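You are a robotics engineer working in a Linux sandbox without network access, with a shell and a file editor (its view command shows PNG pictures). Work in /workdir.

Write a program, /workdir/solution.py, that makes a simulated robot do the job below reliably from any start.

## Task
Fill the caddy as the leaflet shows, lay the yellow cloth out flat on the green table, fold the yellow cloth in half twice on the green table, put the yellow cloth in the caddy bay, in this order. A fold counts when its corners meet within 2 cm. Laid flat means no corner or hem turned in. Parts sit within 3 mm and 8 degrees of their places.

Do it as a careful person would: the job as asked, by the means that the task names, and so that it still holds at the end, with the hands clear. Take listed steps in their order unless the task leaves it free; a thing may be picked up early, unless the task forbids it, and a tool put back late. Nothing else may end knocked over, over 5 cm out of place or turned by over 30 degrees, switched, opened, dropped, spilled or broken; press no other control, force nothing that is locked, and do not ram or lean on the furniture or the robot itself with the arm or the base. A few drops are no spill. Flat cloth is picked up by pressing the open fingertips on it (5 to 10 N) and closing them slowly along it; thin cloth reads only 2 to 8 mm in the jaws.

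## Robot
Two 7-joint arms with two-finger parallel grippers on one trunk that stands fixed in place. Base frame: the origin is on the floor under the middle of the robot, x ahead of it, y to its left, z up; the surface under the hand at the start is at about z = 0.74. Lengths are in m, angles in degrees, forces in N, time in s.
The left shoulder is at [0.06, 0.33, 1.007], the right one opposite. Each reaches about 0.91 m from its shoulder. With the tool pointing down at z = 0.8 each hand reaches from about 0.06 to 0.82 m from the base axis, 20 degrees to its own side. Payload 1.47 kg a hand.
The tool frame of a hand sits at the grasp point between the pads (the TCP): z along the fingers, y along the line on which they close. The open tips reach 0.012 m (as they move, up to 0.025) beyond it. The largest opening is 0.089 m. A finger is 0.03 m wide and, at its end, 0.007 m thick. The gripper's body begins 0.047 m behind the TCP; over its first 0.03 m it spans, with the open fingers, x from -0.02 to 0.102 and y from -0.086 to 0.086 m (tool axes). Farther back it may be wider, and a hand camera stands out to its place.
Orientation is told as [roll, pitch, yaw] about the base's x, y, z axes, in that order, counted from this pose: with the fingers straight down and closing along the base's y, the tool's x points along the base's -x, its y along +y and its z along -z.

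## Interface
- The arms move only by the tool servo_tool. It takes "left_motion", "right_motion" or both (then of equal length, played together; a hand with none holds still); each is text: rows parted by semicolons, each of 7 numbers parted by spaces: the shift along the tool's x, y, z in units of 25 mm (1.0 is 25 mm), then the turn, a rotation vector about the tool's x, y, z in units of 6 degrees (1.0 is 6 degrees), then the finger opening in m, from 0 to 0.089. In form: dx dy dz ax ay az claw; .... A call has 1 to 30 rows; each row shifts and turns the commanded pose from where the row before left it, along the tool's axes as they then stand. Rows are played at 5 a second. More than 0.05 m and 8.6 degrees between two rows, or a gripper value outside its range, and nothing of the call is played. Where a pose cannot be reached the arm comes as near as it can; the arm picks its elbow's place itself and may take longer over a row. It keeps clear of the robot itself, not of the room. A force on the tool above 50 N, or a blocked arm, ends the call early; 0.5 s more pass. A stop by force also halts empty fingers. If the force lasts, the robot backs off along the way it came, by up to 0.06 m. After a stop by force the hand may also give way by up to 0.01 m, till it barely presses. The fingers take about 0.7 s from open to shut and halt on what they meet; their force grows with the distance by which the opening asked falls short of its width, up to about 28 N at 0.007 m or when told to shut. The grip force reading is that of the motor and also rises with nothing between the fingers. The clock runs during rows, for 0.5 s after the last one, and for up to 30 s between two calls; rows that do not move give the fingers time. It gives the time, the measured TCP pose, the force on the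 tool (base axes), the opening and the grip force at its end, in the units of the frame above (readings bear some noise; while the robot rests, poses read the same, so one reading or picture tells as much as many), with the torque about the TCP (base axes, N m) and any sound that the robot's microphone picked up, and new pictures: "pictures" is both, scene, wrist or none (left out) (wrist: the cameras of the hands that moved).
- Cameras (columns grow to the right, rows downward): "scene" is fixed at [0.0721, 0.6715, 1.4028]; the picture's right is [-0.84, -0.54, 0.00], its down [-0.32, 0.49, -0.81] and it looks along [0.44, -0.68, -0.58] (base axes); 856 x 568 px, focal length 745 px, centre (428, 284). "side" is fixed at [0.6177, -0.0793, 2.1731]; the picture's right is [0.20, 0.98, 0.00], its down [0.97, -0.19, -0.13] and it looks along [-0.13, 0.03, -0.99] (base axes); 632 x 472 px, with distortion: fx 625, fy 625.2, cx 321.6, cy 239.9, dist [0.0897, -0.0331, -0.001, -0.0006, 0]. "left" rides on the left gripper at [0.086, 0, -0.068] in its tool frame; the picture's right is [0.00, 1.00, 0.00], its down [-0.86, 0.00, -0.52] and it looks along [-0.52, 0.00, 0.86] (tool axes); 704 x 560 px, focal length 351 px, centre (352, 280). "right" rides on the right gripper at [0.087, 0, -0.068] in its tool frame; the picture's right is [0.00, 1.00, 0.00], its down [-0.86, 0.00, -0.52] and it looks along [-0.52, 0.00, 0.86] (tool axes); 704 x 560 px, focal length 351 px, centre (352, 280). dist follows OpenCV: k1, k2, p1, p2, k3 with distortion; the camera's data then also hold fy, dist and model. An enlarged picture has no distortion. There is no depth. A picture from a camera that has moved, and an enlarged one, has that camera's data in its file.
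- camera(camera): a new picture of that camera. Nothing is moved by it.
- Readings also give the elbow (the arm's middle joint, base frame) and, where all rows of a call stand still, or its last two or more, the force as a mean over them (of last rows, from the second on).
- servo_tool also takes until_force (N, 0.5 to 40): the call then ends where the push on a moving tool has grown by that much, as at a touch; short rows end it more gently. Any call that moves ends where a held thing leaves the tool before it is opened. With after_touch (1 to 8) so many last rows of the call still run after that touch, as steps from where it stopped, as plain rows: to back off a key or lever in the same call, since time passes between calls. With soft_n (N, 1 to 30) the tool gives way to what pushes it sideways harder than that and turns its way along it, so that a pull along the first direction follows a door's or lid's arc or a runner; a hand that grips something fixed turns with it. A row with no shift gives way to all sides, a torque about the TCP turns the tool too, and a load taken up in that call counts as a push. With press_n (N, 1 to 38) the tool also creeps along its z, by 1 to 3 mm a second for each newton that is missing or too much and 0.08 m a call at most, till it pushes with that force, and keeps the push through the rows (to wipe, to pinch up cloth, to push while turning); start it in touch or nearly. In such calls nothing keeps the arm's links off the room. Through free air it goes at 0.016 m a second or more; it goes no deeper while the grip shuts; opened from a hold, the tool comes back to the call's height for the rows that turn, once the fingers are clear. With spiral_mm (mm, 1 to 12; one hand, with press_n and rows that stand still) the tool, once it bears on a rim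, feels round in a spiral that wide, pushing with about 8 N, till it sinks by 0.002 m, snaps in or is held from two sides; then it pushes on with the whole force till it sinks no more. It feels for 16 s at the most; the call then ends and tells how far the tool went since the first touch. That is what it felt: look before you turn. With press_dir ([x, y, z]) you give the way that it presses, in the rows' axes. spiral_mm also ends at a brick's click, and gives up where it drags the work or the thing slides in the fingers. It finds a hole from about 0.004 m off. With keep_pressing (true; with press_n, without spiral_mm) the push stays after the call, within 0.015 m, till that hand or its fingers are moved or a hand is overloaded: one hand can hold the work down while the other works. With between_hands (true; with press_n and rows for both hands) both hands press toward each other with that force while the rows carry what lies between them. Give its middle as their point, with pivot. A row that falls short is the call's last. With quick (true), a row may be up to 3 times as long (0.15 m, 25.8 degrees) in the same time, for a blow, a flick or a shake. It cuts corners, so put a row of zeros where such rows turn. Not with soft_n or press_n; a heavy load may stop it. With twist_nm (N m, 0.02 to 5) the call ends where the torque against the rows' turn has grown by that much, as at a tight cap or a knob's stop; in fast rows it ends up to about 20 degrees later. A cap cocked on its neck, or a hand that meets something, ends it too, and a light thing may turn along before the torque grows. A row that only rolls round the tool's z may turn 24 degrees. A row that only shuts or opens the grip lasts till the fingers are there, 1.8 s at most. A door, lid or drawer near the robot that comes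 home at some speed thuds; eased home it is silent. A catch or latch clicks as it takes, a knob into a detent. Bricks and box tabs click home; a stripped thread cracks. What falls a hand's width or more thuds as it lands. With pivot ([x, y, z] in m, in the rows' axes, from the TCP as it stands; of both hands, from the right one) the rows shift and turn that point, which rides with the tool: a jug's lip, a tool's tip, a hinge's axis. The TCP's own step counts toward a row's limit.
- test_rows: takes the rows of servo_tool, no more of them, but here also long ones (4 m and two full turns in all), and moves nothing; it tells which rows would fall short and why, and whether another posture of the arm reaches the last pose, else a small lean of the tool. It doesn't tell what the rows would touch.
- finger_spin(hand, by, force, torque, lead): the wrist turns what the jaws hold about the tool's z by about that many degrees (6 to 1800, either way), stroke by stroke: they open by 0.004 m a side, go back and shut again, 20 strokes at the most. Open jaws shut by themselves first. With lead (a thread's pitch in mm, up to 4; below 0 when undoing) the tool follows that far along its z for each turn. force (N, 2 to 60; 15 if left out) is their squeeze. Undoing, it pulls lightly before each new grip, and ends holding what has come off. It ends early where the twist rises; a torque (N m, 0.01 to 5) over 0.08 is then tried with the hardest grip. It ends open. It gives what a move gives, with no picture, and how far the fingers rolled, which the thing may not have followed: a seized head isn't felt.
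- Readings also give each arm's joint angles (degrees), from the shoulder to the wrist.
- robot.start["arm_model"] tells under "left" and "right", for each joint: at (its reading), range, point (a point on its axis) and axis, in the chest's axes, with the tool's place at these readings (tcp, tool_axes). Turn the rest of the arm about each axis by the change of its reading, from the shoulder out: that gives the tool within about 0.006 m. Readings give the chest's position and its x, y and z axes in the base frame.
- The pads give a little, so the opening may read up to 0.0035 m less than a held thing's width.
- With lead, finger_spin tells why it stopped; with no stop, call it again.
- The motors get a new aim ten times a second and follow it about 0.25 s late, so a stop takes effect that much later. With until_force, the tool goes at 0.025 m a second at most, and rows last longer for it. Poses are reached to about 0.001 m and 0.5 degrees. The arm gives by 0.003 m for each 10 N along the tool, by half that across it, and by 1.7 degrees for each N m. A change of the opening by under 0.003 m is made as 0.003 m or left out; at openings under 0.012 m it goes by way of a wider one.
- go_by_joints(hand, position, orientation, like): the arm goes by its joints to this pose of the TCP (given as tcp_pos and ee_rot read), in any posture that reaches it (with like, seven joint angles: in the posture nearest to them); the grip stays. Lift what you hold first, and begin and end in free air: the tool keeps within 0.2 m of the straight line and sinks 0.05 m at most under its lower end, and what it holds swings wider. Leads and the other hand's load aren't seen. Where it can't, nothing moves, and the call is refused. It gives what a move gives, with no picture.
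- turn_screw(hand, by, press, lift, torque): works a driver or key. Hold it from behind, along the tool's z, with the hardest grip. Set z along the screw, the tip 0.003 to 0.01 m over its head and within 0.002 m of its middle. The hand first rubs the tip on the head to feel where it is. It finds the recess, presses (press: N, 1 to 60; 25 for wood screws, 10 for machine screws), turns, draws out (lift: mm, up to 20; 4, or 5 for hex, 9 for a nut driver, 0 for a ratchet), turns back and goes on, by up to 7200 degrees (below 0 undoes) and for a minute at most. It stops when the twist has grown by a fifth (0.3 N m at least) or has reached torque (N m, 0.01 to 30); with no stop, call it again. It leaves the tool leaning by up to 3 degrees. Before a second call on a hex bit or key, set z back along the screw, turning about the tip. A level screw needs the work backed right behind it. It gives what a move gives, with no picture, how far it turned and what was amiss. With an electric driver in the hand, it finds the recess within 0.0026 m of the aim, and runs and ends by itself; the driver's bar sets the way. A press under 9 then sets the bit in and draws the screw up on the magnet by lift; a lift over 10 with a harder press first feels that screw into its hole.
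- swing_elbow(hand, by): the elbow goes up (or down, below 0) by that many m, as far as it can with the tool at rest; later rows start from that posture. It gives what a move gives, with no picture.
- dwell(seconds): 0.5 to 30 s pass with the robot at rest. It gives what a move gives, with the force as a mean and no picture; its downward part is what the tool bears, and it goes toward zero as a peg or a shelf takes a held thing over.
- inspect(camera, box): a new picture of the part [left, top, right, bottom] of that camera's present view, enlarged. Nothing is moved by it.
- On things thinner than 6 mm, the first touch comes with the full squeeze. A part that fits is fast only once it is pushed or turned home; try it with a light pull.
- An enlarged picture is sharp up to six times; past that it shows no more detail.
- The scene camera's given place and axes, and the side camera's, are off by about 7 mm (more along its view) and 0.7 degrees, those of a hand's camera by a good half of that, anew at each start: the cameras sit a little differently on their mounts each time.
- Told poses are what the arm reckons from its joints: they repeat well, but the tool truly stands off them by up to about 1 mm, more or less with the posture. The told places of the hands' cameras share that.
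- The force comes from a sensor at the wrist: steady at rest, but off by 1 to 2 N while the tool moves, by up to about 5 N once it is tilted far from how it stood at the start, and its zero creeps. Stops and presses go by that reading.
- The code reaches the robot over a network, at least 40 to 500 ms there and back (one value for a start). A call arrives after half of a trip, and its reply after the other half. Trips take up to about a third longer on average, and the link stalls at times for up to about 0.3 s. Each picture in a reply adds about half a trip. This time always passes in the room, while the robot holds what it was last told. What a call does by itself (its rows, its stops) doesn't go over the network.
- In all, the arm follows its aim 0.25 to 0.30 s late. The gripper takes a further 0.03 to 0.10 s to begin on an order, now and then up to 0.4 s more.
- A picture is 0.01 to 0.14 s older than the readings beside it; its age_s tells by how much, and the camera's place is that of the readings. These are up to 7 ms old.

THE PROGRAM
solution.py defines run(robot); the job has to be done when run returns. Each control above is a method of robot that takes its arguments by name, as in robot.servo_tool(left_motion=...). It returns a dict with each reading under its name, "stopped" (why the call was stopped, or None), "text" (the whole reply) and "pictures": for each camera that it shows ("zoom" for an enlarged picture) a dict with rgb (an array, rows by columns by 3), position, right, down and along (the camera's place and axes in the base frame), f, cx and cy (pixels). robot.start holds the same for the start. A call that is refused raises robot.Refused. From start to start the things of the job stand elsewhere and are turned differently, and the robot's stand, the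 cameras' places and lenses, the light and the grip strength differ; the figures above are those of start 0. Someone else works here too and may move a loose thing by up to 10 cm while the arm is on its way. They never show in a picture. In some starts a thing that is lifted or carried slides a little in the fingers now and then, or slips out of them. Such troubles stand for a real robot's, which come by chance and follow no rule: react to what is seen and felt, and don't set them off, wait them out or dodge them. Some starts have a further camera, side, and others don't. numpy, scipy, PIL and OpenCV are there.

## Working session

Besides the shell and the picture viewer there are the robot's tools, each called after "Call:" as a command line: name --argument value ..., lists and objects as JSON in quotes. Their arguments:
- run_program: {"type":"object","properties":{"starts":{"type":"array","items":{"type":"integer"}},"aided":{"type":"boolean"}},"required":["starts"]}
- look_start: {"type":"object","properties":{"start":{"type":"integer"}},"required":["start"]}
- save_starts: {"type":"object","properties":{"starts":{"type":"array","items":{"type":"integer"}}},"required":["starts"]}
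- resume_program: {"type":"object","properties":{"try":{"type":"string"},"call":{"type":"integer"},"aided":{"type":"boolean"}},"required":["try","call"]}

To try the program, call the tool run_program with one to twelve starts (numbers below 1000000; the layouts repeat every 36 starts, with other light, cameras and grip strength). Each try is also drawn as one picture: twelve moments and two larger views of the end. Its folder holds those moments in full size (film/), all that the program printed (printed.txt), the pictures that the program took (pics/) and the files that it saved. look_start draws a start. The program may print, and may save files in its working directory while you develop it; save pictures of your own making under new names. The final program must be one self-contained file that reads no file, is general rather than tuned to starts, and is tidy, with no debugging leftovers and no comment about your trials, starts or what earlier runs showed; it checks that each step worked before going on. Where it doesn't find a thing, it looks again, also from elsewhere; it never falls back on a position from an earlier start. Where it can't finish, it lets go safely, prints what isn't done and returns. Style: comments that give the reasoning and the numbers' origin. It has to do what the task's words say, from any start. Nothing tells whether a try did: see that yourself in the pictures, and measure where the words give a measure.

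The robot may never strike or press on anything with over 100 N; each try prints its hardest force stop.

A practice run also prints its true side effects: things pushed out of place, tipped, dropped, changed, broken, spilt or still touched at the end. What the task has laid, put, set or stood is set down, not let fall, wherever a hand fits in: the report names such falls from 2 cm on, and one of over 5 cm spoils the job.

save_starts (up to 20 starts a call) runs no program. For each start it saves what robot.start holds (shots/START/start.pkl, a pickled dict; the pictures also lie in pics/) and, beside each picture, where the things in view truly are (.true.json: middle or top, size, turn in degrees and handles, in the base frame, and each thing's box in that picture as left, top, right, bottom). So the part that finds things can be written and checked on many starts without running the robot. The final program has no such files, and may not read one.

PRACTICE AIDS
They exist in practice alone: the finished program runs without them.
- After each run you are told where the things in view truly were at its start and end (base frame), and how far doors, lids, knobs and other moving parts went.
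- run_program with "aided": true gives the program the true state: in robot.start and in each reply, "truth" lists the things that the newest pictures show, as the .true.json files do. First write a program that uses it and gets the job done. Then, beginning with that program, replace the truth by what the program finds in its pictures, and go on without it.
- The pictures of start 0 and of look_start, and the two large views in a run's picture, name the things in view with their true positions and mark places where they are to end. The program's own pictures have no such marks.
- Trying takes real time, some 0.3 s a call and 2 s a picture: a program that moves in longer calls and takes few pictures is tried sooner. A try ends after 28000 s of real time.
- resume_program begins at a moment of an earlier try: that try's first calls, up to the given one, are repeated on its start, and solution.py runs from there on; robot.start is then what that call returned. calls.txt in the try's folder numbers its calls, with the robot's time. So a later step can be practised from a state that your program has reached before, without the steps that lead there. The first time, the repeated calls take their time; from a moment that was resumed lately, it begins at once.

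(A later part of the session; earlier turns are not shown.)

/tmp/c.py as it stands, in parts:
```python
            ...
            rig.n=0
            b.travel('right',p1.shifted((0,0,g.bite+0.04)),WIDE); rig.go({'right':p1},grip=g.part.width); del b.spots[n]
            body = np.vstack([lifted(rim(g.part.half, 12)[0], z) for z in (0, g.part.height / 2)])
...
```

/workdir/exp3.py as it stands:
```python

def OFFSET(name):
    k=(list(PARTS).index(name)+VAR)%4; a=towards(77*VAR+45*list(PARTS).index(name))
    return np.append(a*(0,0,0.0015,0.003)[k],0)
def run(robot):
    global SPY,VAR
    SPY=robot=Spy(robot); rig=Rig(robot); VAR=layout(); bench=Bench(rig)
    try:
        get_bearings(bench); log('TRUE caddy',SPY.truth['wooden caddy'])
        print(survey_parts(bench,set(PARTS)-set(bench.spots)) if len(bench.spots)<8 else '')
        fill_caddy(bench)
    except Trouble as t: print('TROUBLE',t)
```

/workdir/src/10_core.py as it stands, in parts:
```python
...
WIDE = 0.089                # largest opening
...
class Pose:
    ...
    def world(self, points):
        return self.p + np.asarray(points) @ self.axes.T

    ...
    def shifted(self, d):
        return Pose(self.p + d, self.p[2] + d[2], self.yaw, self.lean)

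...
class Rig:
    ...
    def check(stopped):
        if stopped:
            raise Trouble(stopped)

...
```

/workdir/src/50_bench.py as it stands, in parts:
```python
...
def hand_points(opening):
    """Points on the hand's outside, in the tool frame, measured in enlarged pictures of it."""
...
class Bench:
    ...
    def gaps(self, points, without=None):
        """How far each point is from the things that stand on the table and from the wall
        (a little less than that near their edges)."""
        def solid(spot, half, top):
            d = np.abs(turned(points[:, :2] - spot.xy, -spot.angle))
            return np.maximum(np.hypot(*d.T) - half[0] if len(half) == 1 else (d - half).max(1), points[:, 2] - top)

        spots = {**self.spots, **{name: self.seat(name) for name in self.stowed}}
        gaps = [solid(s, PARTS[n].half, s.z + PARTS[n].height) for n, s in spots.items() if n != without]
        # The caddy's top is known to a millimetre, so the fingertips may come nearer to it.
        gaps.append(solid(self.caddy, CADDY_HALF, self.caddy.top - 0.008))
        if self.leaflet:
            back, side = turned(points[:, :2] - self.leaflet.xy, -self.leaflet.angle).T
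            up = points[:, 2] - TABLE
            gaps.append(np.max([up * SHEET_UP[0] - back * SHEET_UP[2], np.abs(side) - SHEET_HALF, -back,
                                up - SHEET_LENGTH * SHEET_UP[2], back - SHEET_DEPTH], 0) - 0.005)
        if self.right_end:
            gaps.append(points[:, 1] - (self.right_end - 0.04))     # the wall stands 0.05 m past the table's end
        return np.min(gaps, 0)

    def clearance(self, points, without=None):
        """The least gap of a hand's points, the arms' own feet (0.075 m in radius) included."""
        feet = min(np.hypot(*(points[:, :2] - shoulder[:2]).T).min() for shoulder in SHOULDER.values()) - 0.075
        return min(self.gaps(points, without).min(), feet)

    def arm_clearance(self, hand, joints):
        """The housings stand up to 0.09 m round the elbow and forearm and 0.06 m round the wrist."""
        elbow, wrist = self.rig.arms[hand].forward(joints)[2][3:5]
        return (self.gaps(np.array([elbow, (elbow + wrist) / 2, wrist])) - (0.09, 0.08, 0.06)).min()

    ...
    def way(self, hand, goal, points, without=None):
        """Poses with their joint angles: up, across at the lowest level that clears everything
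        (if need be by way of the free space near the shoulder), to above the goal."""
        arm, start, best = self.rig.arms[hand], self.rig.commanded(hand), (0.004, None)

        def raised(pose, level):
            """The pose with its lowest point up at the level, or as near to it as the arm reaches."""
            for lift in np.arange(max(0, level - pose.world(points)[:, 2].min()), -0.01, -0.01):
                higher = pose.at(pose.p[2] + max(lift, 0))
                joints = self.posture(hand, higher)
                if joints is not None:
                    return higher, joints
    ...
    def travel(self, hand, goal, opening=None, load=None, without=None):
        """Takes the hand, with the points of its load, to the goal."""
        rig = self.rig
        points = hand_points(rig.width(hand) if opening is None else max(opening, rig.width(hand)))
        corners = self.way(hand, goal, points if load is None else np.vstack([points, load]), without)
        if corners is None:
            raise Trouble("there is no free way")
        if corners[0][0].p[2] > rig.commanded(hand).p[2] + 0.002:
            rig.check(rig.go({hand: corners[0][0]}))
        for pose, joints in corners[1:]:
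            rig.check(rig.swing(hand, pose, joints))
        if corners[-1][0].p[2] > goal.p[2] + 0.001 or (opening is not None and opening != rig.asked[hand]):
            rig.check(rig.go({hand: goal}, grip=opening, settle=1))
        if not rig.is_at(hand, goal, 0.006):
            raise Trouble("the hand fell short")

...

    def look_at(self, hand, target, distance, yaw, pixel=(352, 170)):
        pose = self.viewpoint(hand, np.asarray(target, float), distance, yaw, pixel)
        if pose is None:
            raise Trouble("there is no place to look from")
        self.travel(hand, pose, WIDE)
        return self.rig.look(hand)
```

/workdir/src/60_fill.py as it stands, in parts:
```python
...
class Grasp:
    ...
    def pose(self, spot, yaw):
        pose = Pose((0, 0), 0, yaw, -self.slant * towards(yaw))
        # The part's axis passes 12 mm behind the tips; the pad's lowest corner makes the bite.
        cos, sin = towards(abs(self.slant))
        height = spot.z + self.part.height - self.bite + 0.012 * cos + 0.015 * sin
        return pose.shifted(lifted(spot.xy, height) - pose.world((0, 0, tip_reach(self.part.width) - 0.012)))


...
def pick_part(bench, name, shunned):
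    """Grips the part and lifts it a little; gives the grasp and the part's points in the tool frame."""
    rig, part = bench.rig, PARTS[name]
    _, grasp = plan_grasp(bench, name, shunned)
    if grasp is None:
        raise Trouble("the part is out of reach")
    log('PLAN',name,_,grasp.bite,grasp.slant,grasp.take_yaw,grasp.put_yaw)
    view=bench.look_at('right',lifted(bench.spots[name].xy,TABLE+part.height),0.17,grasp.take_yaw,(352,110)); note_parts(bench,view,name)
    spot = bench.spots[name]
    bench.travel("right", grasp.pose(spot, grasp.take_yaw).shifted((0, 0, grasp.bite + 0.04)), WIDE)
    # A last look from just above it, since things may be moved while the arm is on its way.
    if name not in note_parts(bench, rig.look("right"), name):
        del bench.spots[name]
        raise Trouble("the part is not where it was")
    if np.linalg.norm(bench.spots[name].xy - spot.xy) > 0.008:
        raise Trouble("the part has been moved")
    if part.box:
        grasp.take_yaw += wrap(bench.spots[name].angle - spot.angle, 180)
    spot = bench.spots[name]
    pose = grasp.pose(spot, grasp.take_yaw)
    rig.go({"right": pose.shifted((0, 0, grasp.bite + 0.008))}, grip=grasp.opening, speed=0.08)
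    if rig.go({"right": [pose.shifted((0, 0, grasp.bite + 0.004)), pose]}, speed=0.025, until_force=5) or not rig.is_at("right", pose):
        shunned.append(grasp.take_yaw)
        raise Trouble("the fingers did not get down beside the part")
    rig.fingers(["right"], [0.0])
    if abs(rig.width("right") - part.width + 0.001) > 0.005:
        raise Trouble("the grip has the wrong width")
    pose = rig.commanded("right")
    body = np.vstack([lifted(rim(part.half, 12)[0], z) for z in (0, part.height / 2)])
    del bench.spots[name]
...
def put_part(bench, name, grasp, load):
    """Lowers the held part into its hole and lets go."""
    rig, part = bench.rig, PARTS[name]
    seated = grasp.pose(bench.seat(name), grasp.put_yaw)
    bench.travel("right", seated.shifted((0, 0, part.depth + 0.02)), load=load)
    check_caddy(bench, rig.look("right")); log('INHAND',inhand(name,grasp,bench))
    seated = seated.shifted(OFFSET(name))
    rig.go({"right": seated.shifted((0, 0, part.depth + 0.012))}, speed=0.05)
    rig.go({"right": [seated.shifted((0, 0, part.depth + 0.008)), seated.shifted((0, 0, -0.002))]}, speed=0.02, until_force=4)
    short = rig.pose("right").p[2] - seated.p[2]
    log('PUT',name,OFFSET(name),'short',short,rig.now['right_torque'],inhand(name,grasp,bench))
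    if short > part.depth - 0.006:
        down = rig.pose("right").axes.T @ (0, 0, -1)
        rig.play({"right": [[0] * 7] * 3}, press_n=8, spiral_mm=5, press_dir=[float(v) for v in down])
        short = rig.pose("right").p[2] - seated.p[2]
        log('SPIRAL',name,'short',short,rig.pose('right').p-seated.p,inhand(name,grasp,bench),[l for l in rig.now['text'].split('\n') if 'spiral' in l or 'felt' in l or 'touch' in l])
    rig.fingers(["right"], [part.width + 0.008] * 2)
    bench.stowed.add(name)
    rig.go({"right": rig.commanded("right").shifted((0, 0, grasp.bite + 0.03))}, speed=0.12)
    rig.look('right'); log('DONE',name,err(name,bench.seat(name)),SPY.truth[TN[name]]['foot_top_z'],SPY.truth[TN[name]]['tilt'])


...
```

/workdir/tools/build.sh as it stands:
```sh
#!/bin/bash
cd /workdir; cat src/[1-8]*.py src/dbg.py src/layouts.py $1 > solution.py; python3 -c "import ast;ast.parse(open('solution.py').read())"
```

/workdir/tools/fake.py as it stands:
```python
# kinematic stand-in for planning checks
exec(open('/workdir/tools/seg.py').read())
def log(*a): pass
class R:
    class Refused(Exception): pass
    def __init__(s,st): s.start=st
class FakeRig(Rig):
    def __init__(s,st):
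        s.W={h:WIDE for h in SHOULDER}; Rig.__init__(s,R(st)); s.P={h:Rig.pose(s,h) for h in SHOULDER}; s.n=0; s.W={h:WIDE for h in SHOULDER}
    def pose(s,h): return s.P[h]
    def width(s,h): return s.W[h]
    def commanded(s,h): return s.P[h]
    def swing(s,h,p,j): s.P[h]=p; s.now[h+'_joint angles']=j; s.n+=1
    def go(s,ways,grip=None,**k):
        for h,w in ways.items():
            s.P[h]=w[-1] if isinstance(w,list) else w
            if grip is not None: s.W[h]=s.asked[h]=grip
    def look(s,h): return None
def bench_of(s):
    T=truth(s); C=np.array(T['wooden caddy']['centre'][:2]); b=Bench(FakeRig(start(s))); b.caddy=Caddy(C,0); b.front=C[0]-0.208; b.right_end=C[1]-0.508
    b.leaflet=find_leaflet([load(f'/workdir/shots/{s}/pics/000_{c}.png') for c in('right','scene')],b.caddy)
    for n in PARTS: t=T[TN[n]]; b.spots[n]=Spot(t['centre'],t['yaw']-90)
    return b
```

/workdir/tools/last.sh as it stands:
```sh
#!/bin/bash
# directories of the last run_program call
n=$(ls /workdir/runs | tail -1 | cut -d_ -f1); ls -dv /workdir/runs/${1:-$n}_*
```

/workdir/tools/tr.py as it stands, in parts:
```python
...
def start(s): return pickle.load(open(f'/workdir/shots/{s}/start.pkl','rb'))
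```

```bash
cd /workdir && python3 - <<'EOF'
s=open('src/50_bench.py').read()
s=s.replace("(self.right_end - 0.04))     # the wall stands 0.05 m past the table's end","(self.right_end - 0.085))    # the wall stands 0.09 m past the table's end")
s=s.replace("stand up to 0.09 m round the elbow and forearm and 0.06 m round the wrist","stand up to 0.11 m round the elbow, 0.09 m round the forearm and 0.06 m round the wrist").replace("(0.09, 0.08, 0.06)","(0.11, 0.09, 0.06)")
s=s.replace('''        points = hand_points(rig.width(hand) if opening is None else max(opening, rig.width(hand)))
''','''        # The fingers narrow on the way up, and widen only on the way down.
        narrower = opening is not None and opening < rig.width(hand) - 0.003
        points = hand_points(opening if narrower else rig.width(hand))
''').replace('''        if corners[0][0].p[2] > rig.commanded(hand).p[2] + 0.002:
            rig.check(rig.go({hand: corners[0][0]}))''','''        if narrower or corners[0][0].p[2] > rig.commanded(hand).p[2] + 0.002:
            rig.check(rig.go({hand: corners[0][0]}, grip=opening if narrower else None))''')
s=s.replace('''pixel=(352, 170)):''','''pixel=(352, 170), opening=WIDE):''').replace("self.travel(hand, pose, WIDE)","self.travel(hand, pose, opening)")
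s=s.replace("self.rig.commanded(hand), (0.004, None)","self.rig.commanded(hand), None\n        # A way that starts nearer to something than the margin need only not get nearer still.\n        best = (min(0.004, self.clearance(start.world(points), without) - 0.001), None)").replace("arm, start, best = self.rig.arms[hand], self.rig.commanded(hand), None","arm, start = self.rig.arms[hand], self.rig.commanded(hand)")
s=s.replace("best = (min(0.004, self.clearance(start.world(points), without) - 0.001), None)","best = (min(0.004, self.clearance(start.world(points[points[:, 2] < -0.04]), without) - 0.001), None)")
open('src/50_bench.py','w').write(s)
s=open('src/60_fill.py').read()
s=s.replace("(352,110))","(352,110),grasp.opening)").replace("grasp.bite + 0.04)), WIDE)","grasp.bite + 0.045)), grasp.opening)")
s=s.replace('''    rig.go({"right": pose.shifted((0, 0, grasp.bite + 0.008))}, grip=grasp.opening, speed=0.08)
    if rig.go({"right": [pose.shifted((0, 0, grasp.bite + 0.004)), pose]}, speed''','''    rig.go({"right": pose.shifted((0, 0, grasp.bite + 0.008))}, speed=0.1)
    if rig.go({"right": pose}, speed''')
s=s.replace('''    rig.go({"right": seated.shifted((0, 0, part.depth + 0.012))}, speed=0.05)
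''','').replace("seated.shifted((0, 0, part.depth + 0.008)), seated","seated.shifted((0, 0, part.depth + 0.012)), seated")
open('src/60_fill.py','w').write(s)
EOF
sed -i 's/g.bite+0.04)),WIDE)/g.bite+0.045)),g.opening)/' /tmp/c.py; python3 /tmp/c.py | awk 'NF>2'; tools/build.sh exp3.py
```

```text
3 0.6s cle(20,58 c22/37)
12 0.5s bla(20,22 c10/14)
18 0.6s red(20,22 c11/5)
21 0.6s dau:n3
22 0.5s spr(20,42 c54/6)
23 0.6s cle(20,58 c61/37) bla(30,22 c13/14)
24 0.5s cle(20,58 c28/37)
29 0.6s bla:n3
31 1.1s cle(20,58 c12/37) spr(20,42 c64/9) sue(-30,26 c7/17) lac(40,34 c5/21) lac:n3 bro:n3
32 0.8s cle(30,58 c30/37) spr(20,42 c53/6) sue(-40,26 c14/17) lac(-20,34 c30/21) bla(20,22 c31/10) bla:n3
33 0.6s dau(20,30 c11/9)
34 0.6s cle(20,58 c27/37)
```

Call:
run_program --starts '[1,31,32,12]' --aided true

```text
start 1: the program ran to its end; ended at 213 s after 169 calls; force stops 0; side effects: none; picture: runs/011_start1/film.png
truly, at the start (base frame, m): black cream jar middle [0.573, -0.269, 0.765], turned -172.0 degrees; brown cream jar middle [0.263, -0.174, 0.765], turned 69.0 degrees; red cream jar middle [0.678, -0.154, 0.765], turned 44.0 degrees; round dauber middle [0.604, -0.112, 0.775], turned 142.0 degrees; small cleaner bottle middle [0.417, -0.19, 0.796], turned -79.0 degrees; proofing spray can middle [0.48, -0.108, 0.801], turned 58.0 degrees; suede rubber pack middle [0.312, -0.285, 0.77], turned -115.0 degrees; lace pack middle [0.336, -0.128, 0.776], turned -49.0 degrees; yellow cloth middle [0.51, 0.366, 0.76], its own corners [[0.557, 0.44, 0.741], [0.567, 0.345, 0.741], [0.588, 0.327, 0.741], [0.411, 0.407, 0.741]], 21% lying open; green table top [0.57, 0.23, 0.74], turned -90.0 degrees; caddy bay top [0.373, 0.09, 0.746],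 turned -90.0 degrees; wooden caddy middle [0.43, 0.09, 0.758], turned -90.0 degrees; leaflet middle [0.763, 0.126, 0.873], turned -92.0 degrees
truly, at the end (base frame, m): black cream jar middle [0.573, -0.269, 0.765], turned -172.0 degrees; brown cream jar middle [0.263, -0.174, 0.765], turned 69.0 degrees; red cream jar middle [0.493, 0.119, 0.781], turned 164.0 degrees; round dauber middle [0.492, -0.003, 0.791], turned 142.0 degrees; small cleaner bottle middle [0.554, 0.182, 0.806], turned -80.0 degrees; proofing spray can middle [0.555, 0.119, 0.811], turned 58.0 degrees; suede rubber pack middle [0.553, 0.057, 0.78], turned 90.0 degrees; lace pack middle [0.552, -0.003, 0.786], turned -91.0 degrees; yellow cloth middle [0.51, 0.366, 0.76], its own corners [[0.557, 0.44, 0.741], [0.567, 0.345, 0.741], [0.588, 0.327, 0.741], [0.411, 0.407, 0.741]], 21% lying open; green table top [0.57, 0.23, 0.74], turned -90.0 degrees; caddy bay top [0.372, 0.09, 0.746], turned -90.0 degrees; wooden caddy middle [0.429, 0.089, 0.758], turned -90.0 degrees; leaflet middle [0.763, 0.126, 0.873], turned -92.0 degrees
{'red jar'}
black jar the part is not where it was
black jar the part is not where it was
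red jar the part is not where it was
red jar not found

start 31: the program ran to its end; ended at 250 s after 177 calls; force stops 0; side effects: none; picture: runs/011_start31/film.png
truly, at the start (base frame, m): black cream jar middle [0.489, -0.364, 0.765], turned 157.0 degrees; brown cream jar middle [0.685, -0.467, 0.765], turned 156.0 degrees; red cream jar middle [0.732, -0.383, 0.765], turned 140.0 degrees; round dauber middle [0.459, -0.245, 0.775], turned -96.0 degrees; small cleaner bottle middle [0.721, -0.265, 0.796], turned -28.0 degrees; proofing spray can middle [0.621, -0.278, 0.801], turned 85.0 degrees; suede rubber pack middle [0.476, -0.304, 0.77], turned 164.0 degrees; lace pack middle [0.911, -0.292, 0.776], turned 176.0 degrees; yellow cloth middle [0.697, 0.337, 0.76], its own corners [[0.737, 0.412, 0.742], [0.731, 0.325, 0.741], [0.757, 0.302, 0.745], [0.569, 0.365, 0.741]], 20% lying open; green table top [0.77, 0.08, 0.74], turned -90.0 degrees; caddy bay top [0.572, -0.06, 0.746], turned -90.0 degrees; wooden caddy middle [0.63, -0.06, 0.758], turned -90.0 degrees
truly, at the end (base frame, m): black cream jar middle [0.694, 0.031, 0.781], turned -143.0 degrees; brown cream jar middle [0.692, -0.03, 0.781], turned 67.0 degrees; red cream jar middle [0.732, -0.383, 0.765], turned 140.0 degrees; round dauber middle [0.459, -0.245, 0.775], turned -96.0 degrees; small cleaner bottle middle [0.755, 0.032, 0.806], turned -38.0 degrees; proofing spray can middle [0.772, -0.023, 0.824], turned 101.0 degrees; suede rubber pack middle [0.476, -0.304, 0.77], turned 164.0 degrees; lace pack middle [0.753, -0.154, 0.786], turned -90.0 degrees; yellow cloth middle [0.697, 0.337, 0.76], its own corners [[0.737, 0.412, 0.742], [0.731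, 0.325, 0.741], [0.757, 0.302, 0.745], [0.569, 0.365, 0.741]], 20% lying open; green table top [0.77, 0.08, 0.74], turned -90.0 degrees; caddy bay top [0.572, -0.06, 0.746], turned -90.0 degrees; wooden caddy middle [0.629, -0.061, 0.758], turned -90.0 degrees
set()
suede pack the part is not where it was
suede pack the part is not where it was
red jar the part is not where it was
red jar the part is not where it was
dauber the part is not where it was
dauber the part is not where it was

start 32: the program ran to its end; ended at 54 s after 47 calls; force stops 0; side effects: none; picture: runs/011_start32/film.png
truly, at the start (base frame, m): black cream jar middle [0.839, -0.334, 0.765], turned 25.0 degrees; brown cream jar middle [0.637, -0.324, 0.765], turned -114.0 degrees; red cream jar middle [0.483, -0.365, 0.765], turned 21.0 degrees; round dauber middle [0.665, -0.235, 0.775], turned 143.0 degrees; small cleaner bottle middle [0.58, -0.211, 0.796], turned 49.0 degrees; proofing spray can middle [0.748, -0.24, 0.801], turned -146.0 degrees; suede rubber pack middle [0.672, -0.407, 0.77], turned -102.0 degrees; lace pack middle [0.5, -0.267, 0.776], turned -67.0 degrees; yellow cloth middle [0.625, 0.32, 0.759], its own corners [[0.703, 0.343, 0.759], [0.649, 0.287, 0.741], [0.668, 0.262, 0.741], [0.555, 0.417, 0.741]], 21% lying open; green table top [0.77, 0.13, 0.74], turned -90.0 degrees; caddy bay top [0.572, -0.01, 0.746], turned -90.0 degrees; wooden caddy middle [0.63, -0.01, 0.758], turned -90.0 degrees
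truly, at the end (base frame, m): black cream jar middle [0.839, -0.334, 0.765], turned 25.0 degrees; brown cream jar middle [0.637, -0.324, 0.765], turned -114.0 degrees; red cream jar middle [0.483, -0.365, 0.765], turned 21.0 degrees; round dauber middle [0.665, -0.235, 0.775], turned 143.0 degrees; small cleaner bottle middle [0.58, -0.211, 0.796], turned 49.0 degrees; proofing spray can middle [0.748, -0.24, 0.801], turned -146.0 degrees; suede rubber pack middle [0.672, -0.407, 0.77], turned -102.0 degrees; lace pack middle [0.5, -0.267, 0.776], turned -67.0 degrees; yellow cloth middle [0.625, 0.32, 0.759], its own corners [[0.703, 0.343, 0.759], [0.649, 0.287, 0.741], [0.668, 0.262, 0.741], [0.555, 0.417, 0.741]], 21% lying open; green table top [0.77, 0.13, 0.74], turned -90.0 degrees; caddy bay top [0.572, -0.01, 0.746], turned -90.0 degrees
{'red jar', 'brown jar', 'lace pack', 'suede pack', 'cleaner bottle', 'black jar', 'dauber', 'spray can'}
cleaner bottle not found
cleaner bottle not found
spray can not found
spray can not found
suede pack not found
suede pack not found
lace pack not found
lace pack not found
black jar not found
black jar not found
brown jar not found
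brown jar not found
red jar not found
red jar not found
dauber not found
dauber not found

start 12: the program ran to its end; ended at 230 s after 182 calls; force stops 0; side effects: none; picture: runs/011_start12/film.png
truly, at the start (base frame, m): black cream jar middle [0.804, -0.425, 0.765], turned 168.0 degrees; brown cream jar middle [0.54, -0.301, 0.765], turned 88.0 degrees; red cream jar middle [0.636, -0.335, 0.765], turned 30.0 degrees; round dauber middle [0.474, -0.336, 0.775], turned -173.0 degrees; small cleaner bottle middle [0.404, -0.414, 0.796], turned -71.0 degrees; proofing spray can middle [0.554, -0.459, 0.801], turned -133.0 degrees; suede rubber pack middle [0.461, -0.446, 0.77], turned 75.0 degrees; lace pack middle [0.703, -0.271, 0.776], turned 176.0 degrees; yellow cloth middle [0.628, 0.207, 0.759], its own corners [[0.697, 0.29, 0.748], [0.675, 0.187, 0.741], [0.687, 0.128, 0.742], [0.52, 0.276, 0.741]], 27% lying open; green table top [0.67, 0.03, 0.74], turned -90.0 degrees; caddy bay top [0.472, -0.11, 0.746], turned -90.0 degrees; wooden caddy middle [0.53, -0.11, 0.758], turned -90.0 degrees
truly, at the end (base frame, m): black cream jar middle [0.804, -0.425, 0.765], turned 168.0 degrees; brown cream jar middle [0.593, -0.079, 0.781], turned 70.0 degrees; red cream jar middle [0.636, -0.335, 0.765], turned 30.0 degrees; round dauber middle [0.59, -0.202, 0.791], turned -174.0 degrees; small cleaner bottle middle [0.653, -0.017, 0.806], turned -70.0 degrees; proofing spray can middle [0.653, -0.078, 0.811], turned -133.0 degrees; suede rubber pack middle [0.652, -0.14, 0.78], turned -90.0 degrees; lace pack middle [0.703, -0.271, 0.776], turned 176.0 degrees; yellow cloth middle [0.628, 0.207, 0.759], its own corners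 [[0.697, 0.29, 0.748], [0.675, 0.187, 0.741], [0.687, 0.128, 0.742], [0.52, 0.276, 0.741]], 27% lying open; green table top [0.67, 0.03, 0.74], turned -90.0 degrees; caddy bay top [0.471, -0.11, 0.746], turned -90.0 degrees; wooden caddy middle [0.529, -0.11, 0.758], turned -90.0 degrees; leaflet middle [0.848, -0.143, 0.873], turned -89.0 degrees
set()
lace pack the part is not where it was
lace pack not found
black jar the part is not where it was
black jar not found
brown jar the fingers did not get down beside the part
red jar the part is not where it was
red jar the part is not where it was
```

```bash
cd /workdir; for d in $(tools/last.sh); do echo $d; grep -v '^  #' $d/log.txt | grep -v 'TRUE\|not found\|^PLAN' | sed 's/cleaner bottle/cle/;s/spray can/spr/;s/ pack//;s/ jar//;s/the part is not where it was/NOTWHERE/;s/   see [a-z]*/ see/' | awk '/^(CAL|EDGES|DONE|TROUBLE)/{print; next}{printf "%s | ",$0}' | cut -c1-420; done
```

```text
/workdir/runs/011_start1
CAL right [0.4303 0.0898] -0.0242 0.7759 [-0.0036 -0.0024 -0.0114 -0.0033  0.0004 -0.0061] 530.1163
EDGES [-0.2103 -0.5078] (array([0.66782932, 0.12804882]), -2.5)
 see 0.2:(-1.2,0.0) |  see 0.4:(-1.0,0.3) | CADDY [0.4299 0.0898] -0.0422 0.7759 95.5808 | INHAND off[-0.9  0.4  0.5] tilt0 yaw-79.0 | PUT cle [-0.0008  0.0013  0.    ] short 0.0006 [0.03, 0.06, 0.02] off[-0.4  0.3  0.5] tilt0 yaw-79.0 | DONE cle (0.1,-1.0) [0.75, 0.862] 0
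 see 0.1:(-0.3,0.2) |  see 0.6:(-0.8,0.1) | CADDY [0.4302 0.0902] -0.1279 0.7760 69.7491 | INHAND off[-2.1 -0.3 -0.5] tilt0 yaw58.0 | PUT spr [0. 0. 0.] short 0.0003 [0.01, 0.03, 0.01] off[-1.3  0.7  0.3] tilt0 yaw58.0 | DONE spr (-0.9,-0.5) [0.75, 0.872] 0
 see 0.2:(-0.0,-0.0,0.0) |  see 0.3:(-0.6,-0.4,-0.6) | CADDY [0.4298 0.089 ] 0.1110 0.7758 56.6400 | INHAND off[ 0.4  1.4 -0.1] tilt0 yaw90.0 | PUT suede [-0. -0.  0.] short -0.0000 [0.03, 0.06, 0.01] off[-0.1  1.1 -0.1] tilt0 yaw90.0 | DONE suede (0.1,1.0,-0.0) [0.75, 0.81] 0
 see 0.3:(-0.2,0.4,-0.3) |  see 0.8:(-0.9,0.4,-0.6) | CADDY [0.4304 0.0902] -0.1548 0.7758 20.2302 | INHAND off[ 0.5 -0.3 -0.3] tilt0 yaw-90.0 | PUT lace [-0.0029  0.0007  0.    ] short 0.0258 [-0.02, 0.06, -0.01] off[ 0.6 -0.1 -0.3] tilt0 yaw-90.0 | SPIRAL lace short -0.0004 [ 0.0009 -0.0019 -0.0004] off[ 0.  -0.7 -0.5] tilt0 yaw-91.0 ['the right tool went since the first touch: [0.0, -0.0022, -0.0258]'] | DONE lace
 see 2.0:(1.4,-2.8) |  see 1.1:(0.8,-1.8) | TROUBLE black NOTWHERE
 see 1.7:(0.9,-2.8) |  see 1.1:(0.9,-2.2) | TROUBLE black NOTWHERE
 see 4.1:(410.1,19.9) |  see 0.4:(415.0,19.8) | CADDY [0.4297 0.089 ] -0.3880 0.7759 53.5846 | INHAND off[229.7 294.8  55.6] tilt0 yaw69.0 | PUT brown [ 0.0008 -0.0013  0.    ] short 0.0047 [0.02, 0.01, 0.01] off[230.7 293.3  16.7] tilt0 yaw69.0 | DONE brown (229.6,294.6) [0.74, 0.79] 0
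 see |  see inf:(324.3,-454.8) | TROUBLE red NOTWHERE
 see 0.1:(0.1,0.0) |  see 0.4:(-0.0,-0.1) | CADDY [0.43   0.0895] -0.4557 0.7759 28.4248 | INHAND off[ 0.6 -0.4 -0.7] tilt0 yaw142.0 | PUT dauber [0. 0. 0.] short 0.0036 [-0.03, 0.09, 0.01] off[-0.4 -0.7 -0.5] tilt1 yaw142.0 | DONE dauber (0.5,0.6) [0.756, 0.826] 0
/workdir/runs/011_start12
CAL right [ 0.5298 -0.1097] 0.0556 0.7759 [ 0.0017  0.0012 -0.0042 -0.0017 -0.0001 -0.0052] 546.0980
EDGES [-0.2098 -0.5083] (array([ 0.75229719, -0.1477926 ]), 1.25)
 see 0.1:(0.0,0.8) |  see 0.1:(-0.4,0.5) | CADDY [ 0.5297 -0.1092] -0.2217 0.7760 26.8003 | INHAND off[-0.1 -0.1  0.5] tilt0 yaw-70.0 | PUT cle [-0. -0.  0.] short 0.0004 [-0.03, 0.04, 0.0] off[0.2 0.2 0.4] tilt0 yaw-70.0 | DONE cle (-0.5,-0.4) [0.75, 0.862] 0
 see 0.1:(-0.5,0.8) |  see 0.1:(-0.7,0.2) | CADDY [ 0.5297 -0.1098] -0.0693 0.7759 40.0402 | INHAND off[-0.2  0.   0.5] tilt0 yaw-133.0 | PUT spr [-0. -0.  0.] short 0.0008 [0.0, 0.05, 0.01] off[ 0.1 -0.5  0.8] tilt0 yaw-133.0 | DONE spr (-1.5,-0.9) [0.75, 0.872] 0
 see 0.2:(-1.0,0.8,0.8) |  see 0.3:(-1.2,0.4,0.2) | CADDY [ 0.5299 -0.1095] -0.0372 0.7761 62.7917 | INHAND off[-0.6  0.   2.2] tilt0 yaw-90.0 | PUT suede [ 0.0028 -0.0011  0.    ] short 0.0280 [-0.02, -0.03, -0.01] off[-0.4 -0.4  1.9] tilt0 yaw-90.0 | SPIRAL suede short 0.0023 [-0.0046  0.0014  0.0023] off[-0.2  0.   2.2] tilt1 yaw-90.0 ['the right tool went since the first touch: [-0.0051, 0.0014, -0.0256]'] | DONE
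 see 0.3:(-0.0,-0.6,-0.8) |  see 2.2:(-2.1,-0.3,1.4) | TROUBLE lace NOTWHERE
 see 2.2:(2.2,-1.2) |  see 1.5:(2.3,-0.4) | TROUBLE black NOTWHERE
 see 0.2:(-0.2,-0.8) |  see 0.3:(0.4,-0.4) | TROUBLE brown the fingers did not get down beside the part
 see 0.3:(-0.3,0.2) |  see 0.3:(-0.7,0.1) | CADDY [ 0.5285 -0.1099] -0.0397 0.7759 60.9187 | INHAND off[ 0.2 -0.6  0.6] tilt0 yaw70.0 | PUT brown [0. 0. 0.] short 0.0045 [-0.02, -0.01, -0.01] off[-0.5 -0.2  0.4] tilt0 yaw70.0 | DONE brown (-1.0,0.1) [0.756, 0.806] 0
 see 0.4:(-0.4,-0.5) |  see 1.1:(-2.6,-1.2) | TROUBLE red NOTWHERE
 see 0.4:(-0.9,-1.4) |  see 1.2:(-2.7,-2.1) | TROUBLE red NOTWHERE
 see 0.2:(-0.6,0.0) |  see 0.3:(-0.3,0.4) | CADDY [ 0.5288 -0.1096] -0.2645 0.7759 45.3690 | INHAND off[-0.3  0.4  0. ] tilt1 yaw-173.0 | PUT dauber [-0.0028  0.0011  0.    ] short 0.0040 [0.01, -0.04, 0.0] off[-0.2  0.1 -0.1] tilt1 yaw-173.0 | DONE dauber (2.1,0.1) [0.756, 0.826] 0
/workdir/runs/011_start31
CAL right [ 0.6291 -0.0593] 0.0132 0.7758 [ 0.0002  0.0013 -0.013   0.0011 -0.0032  0.0014] 558.1072
EDGES [-0.2091 -0.5067] (array([ 0.84407386, -0.00090575]), -7.5)
 see 0.1:(-0.0,1.5) |  see 0.2:(-1.1,1.1) | CADDY [ 0.6292 -0.0588] 0.0528 0.7760 19.6888 | INHAND off[-1.7 -0.1  0.1] tilt0 yaw-38.0 | PUT cle [ 0. -0.  0.] short 0.0008 [0.04, -0.04, -0.01] off[-1.9  0.6  0.6] tilt0 yaw-38.0 | DONE cle (-2.2,-0.0) [0.75, 0.862] 0
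 see 0.1:(-0.6,1.4) |  see 0.3:(-1.5,0.7) | CADDY [ 0.6293 -0.0592] 0.0039 0.7761 38.9983 | INHAND off[-1.3  0.3 -1.6] tilt0 yaw85.0 | PUT spr [-0.002  -0.0022  0.    ] short 0.0250 [0.14, -0.06, 0.0] off[-1.   0.5 -1.2] tilt1 yaw85.0 | SPIRAL spr short 0.0243 [-0.0025  0.005   0.0243] off[-0.8  2.3 -1.9] tilt5 yaw85.0 ['the right tool went since the first touch: [-0.0029, 0.0049, -0.0009]'] | DONE spr (-19.2,-7.5) [
 see 0.2:(-0.0,0.3,-0.7) |  see | TROUBLE suede NOTWHERE
 see 0.2:(-0.0,0.3,-0.5) |  see inf:(31.2,-15.5,1.0) | TROUBLE suede NOTWHERE
 see 0.3:(-1.2,1.4,0.3) |  see 0.3:(-1.2,1.5,0.3) | CADDY [ 0.6295 -0.0593] 0.1202 0.7758 78.2435 | INHAND off[-1.5  0.5  4.9] tilt2 yaw-90.0 | PUT lace [ 0. -0.  0.] short 0.0303 [0.11, -0.08, -0.08] off[-0.7  0.6  5.1] tilt2 yaw-90.0 | SPIRAL lace short 0.0056 [-0.0005 -0.0028  0.0056] off[-0.7  0.7  4.4] tilt1 yaw-90.0 ['the right tool went since the first touch: [-0.0007, -0.0023, -0.0246]'] | DONE lace (-0.2,2.5
 see 0.7:(0.3,-0.1) |  see 0.5:(-0.4,1.9) | CADDY [ 0.6285 -0.0591] -0.3308 0.7762 60.9574 | INHAND off[-2.4  2.6  0.5] tilt0 yaw-143.0 | PUT black [-0.  0.  0.] short 0.0042 [0.02, -0.03, 0.0] off[-2.5  2.2 -0. ] tilt0 yaw-143.0 | DONE black (-2.7,2.0) [0.756, 0.806] 0
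 see 0.2:(-0.4,1.7) |  see 0.2:(-0.4,1.9) | CADDY [ 0.6287 -0.0597] -0.2697 0.7758 50.5036 | INHAND off[-0.1  1.5  0.5] tilt0 yaw66.0 | PUT brown [-0.  0.  0.] short 0.0048 [0.01, 0.01, 0.0] off[-1.   1.4  0.6] tilt0 yaw66.0 | DONE brown (-0.7,1.5) [0.756, 0.806] 0
 see 0.5:(0.7,0.4) |  see 1.3:(-1.8,-1.2) | TROUBLE red NOTWHERE
 see 0.6:(1.0,0.5) |  see 1.2:(-1.2,-1.6) | TROUBLE red NOTWHERE
 see 0.1:(-0.7,-0.2) |  see 6.1:(25.9,-36.5) | TROUBLE dauber NOTWHERE
 see 0.1:(-0.8,0.0) |  see 6.0:(25.5,-36.7) | TROUBLE dauber NOTWHERE
/workdir/runs/011_start32
CAL right [ 0.6302 -0.0101] -0.1001 0.7759 [-0.0012  0.0013 -0.0029 -0.0015 -0.0006  0.0036] 567.9936
EDGES [-0.2082  0.1481] (array([ 0.85274653, -0.04054979]), -1.25)
```

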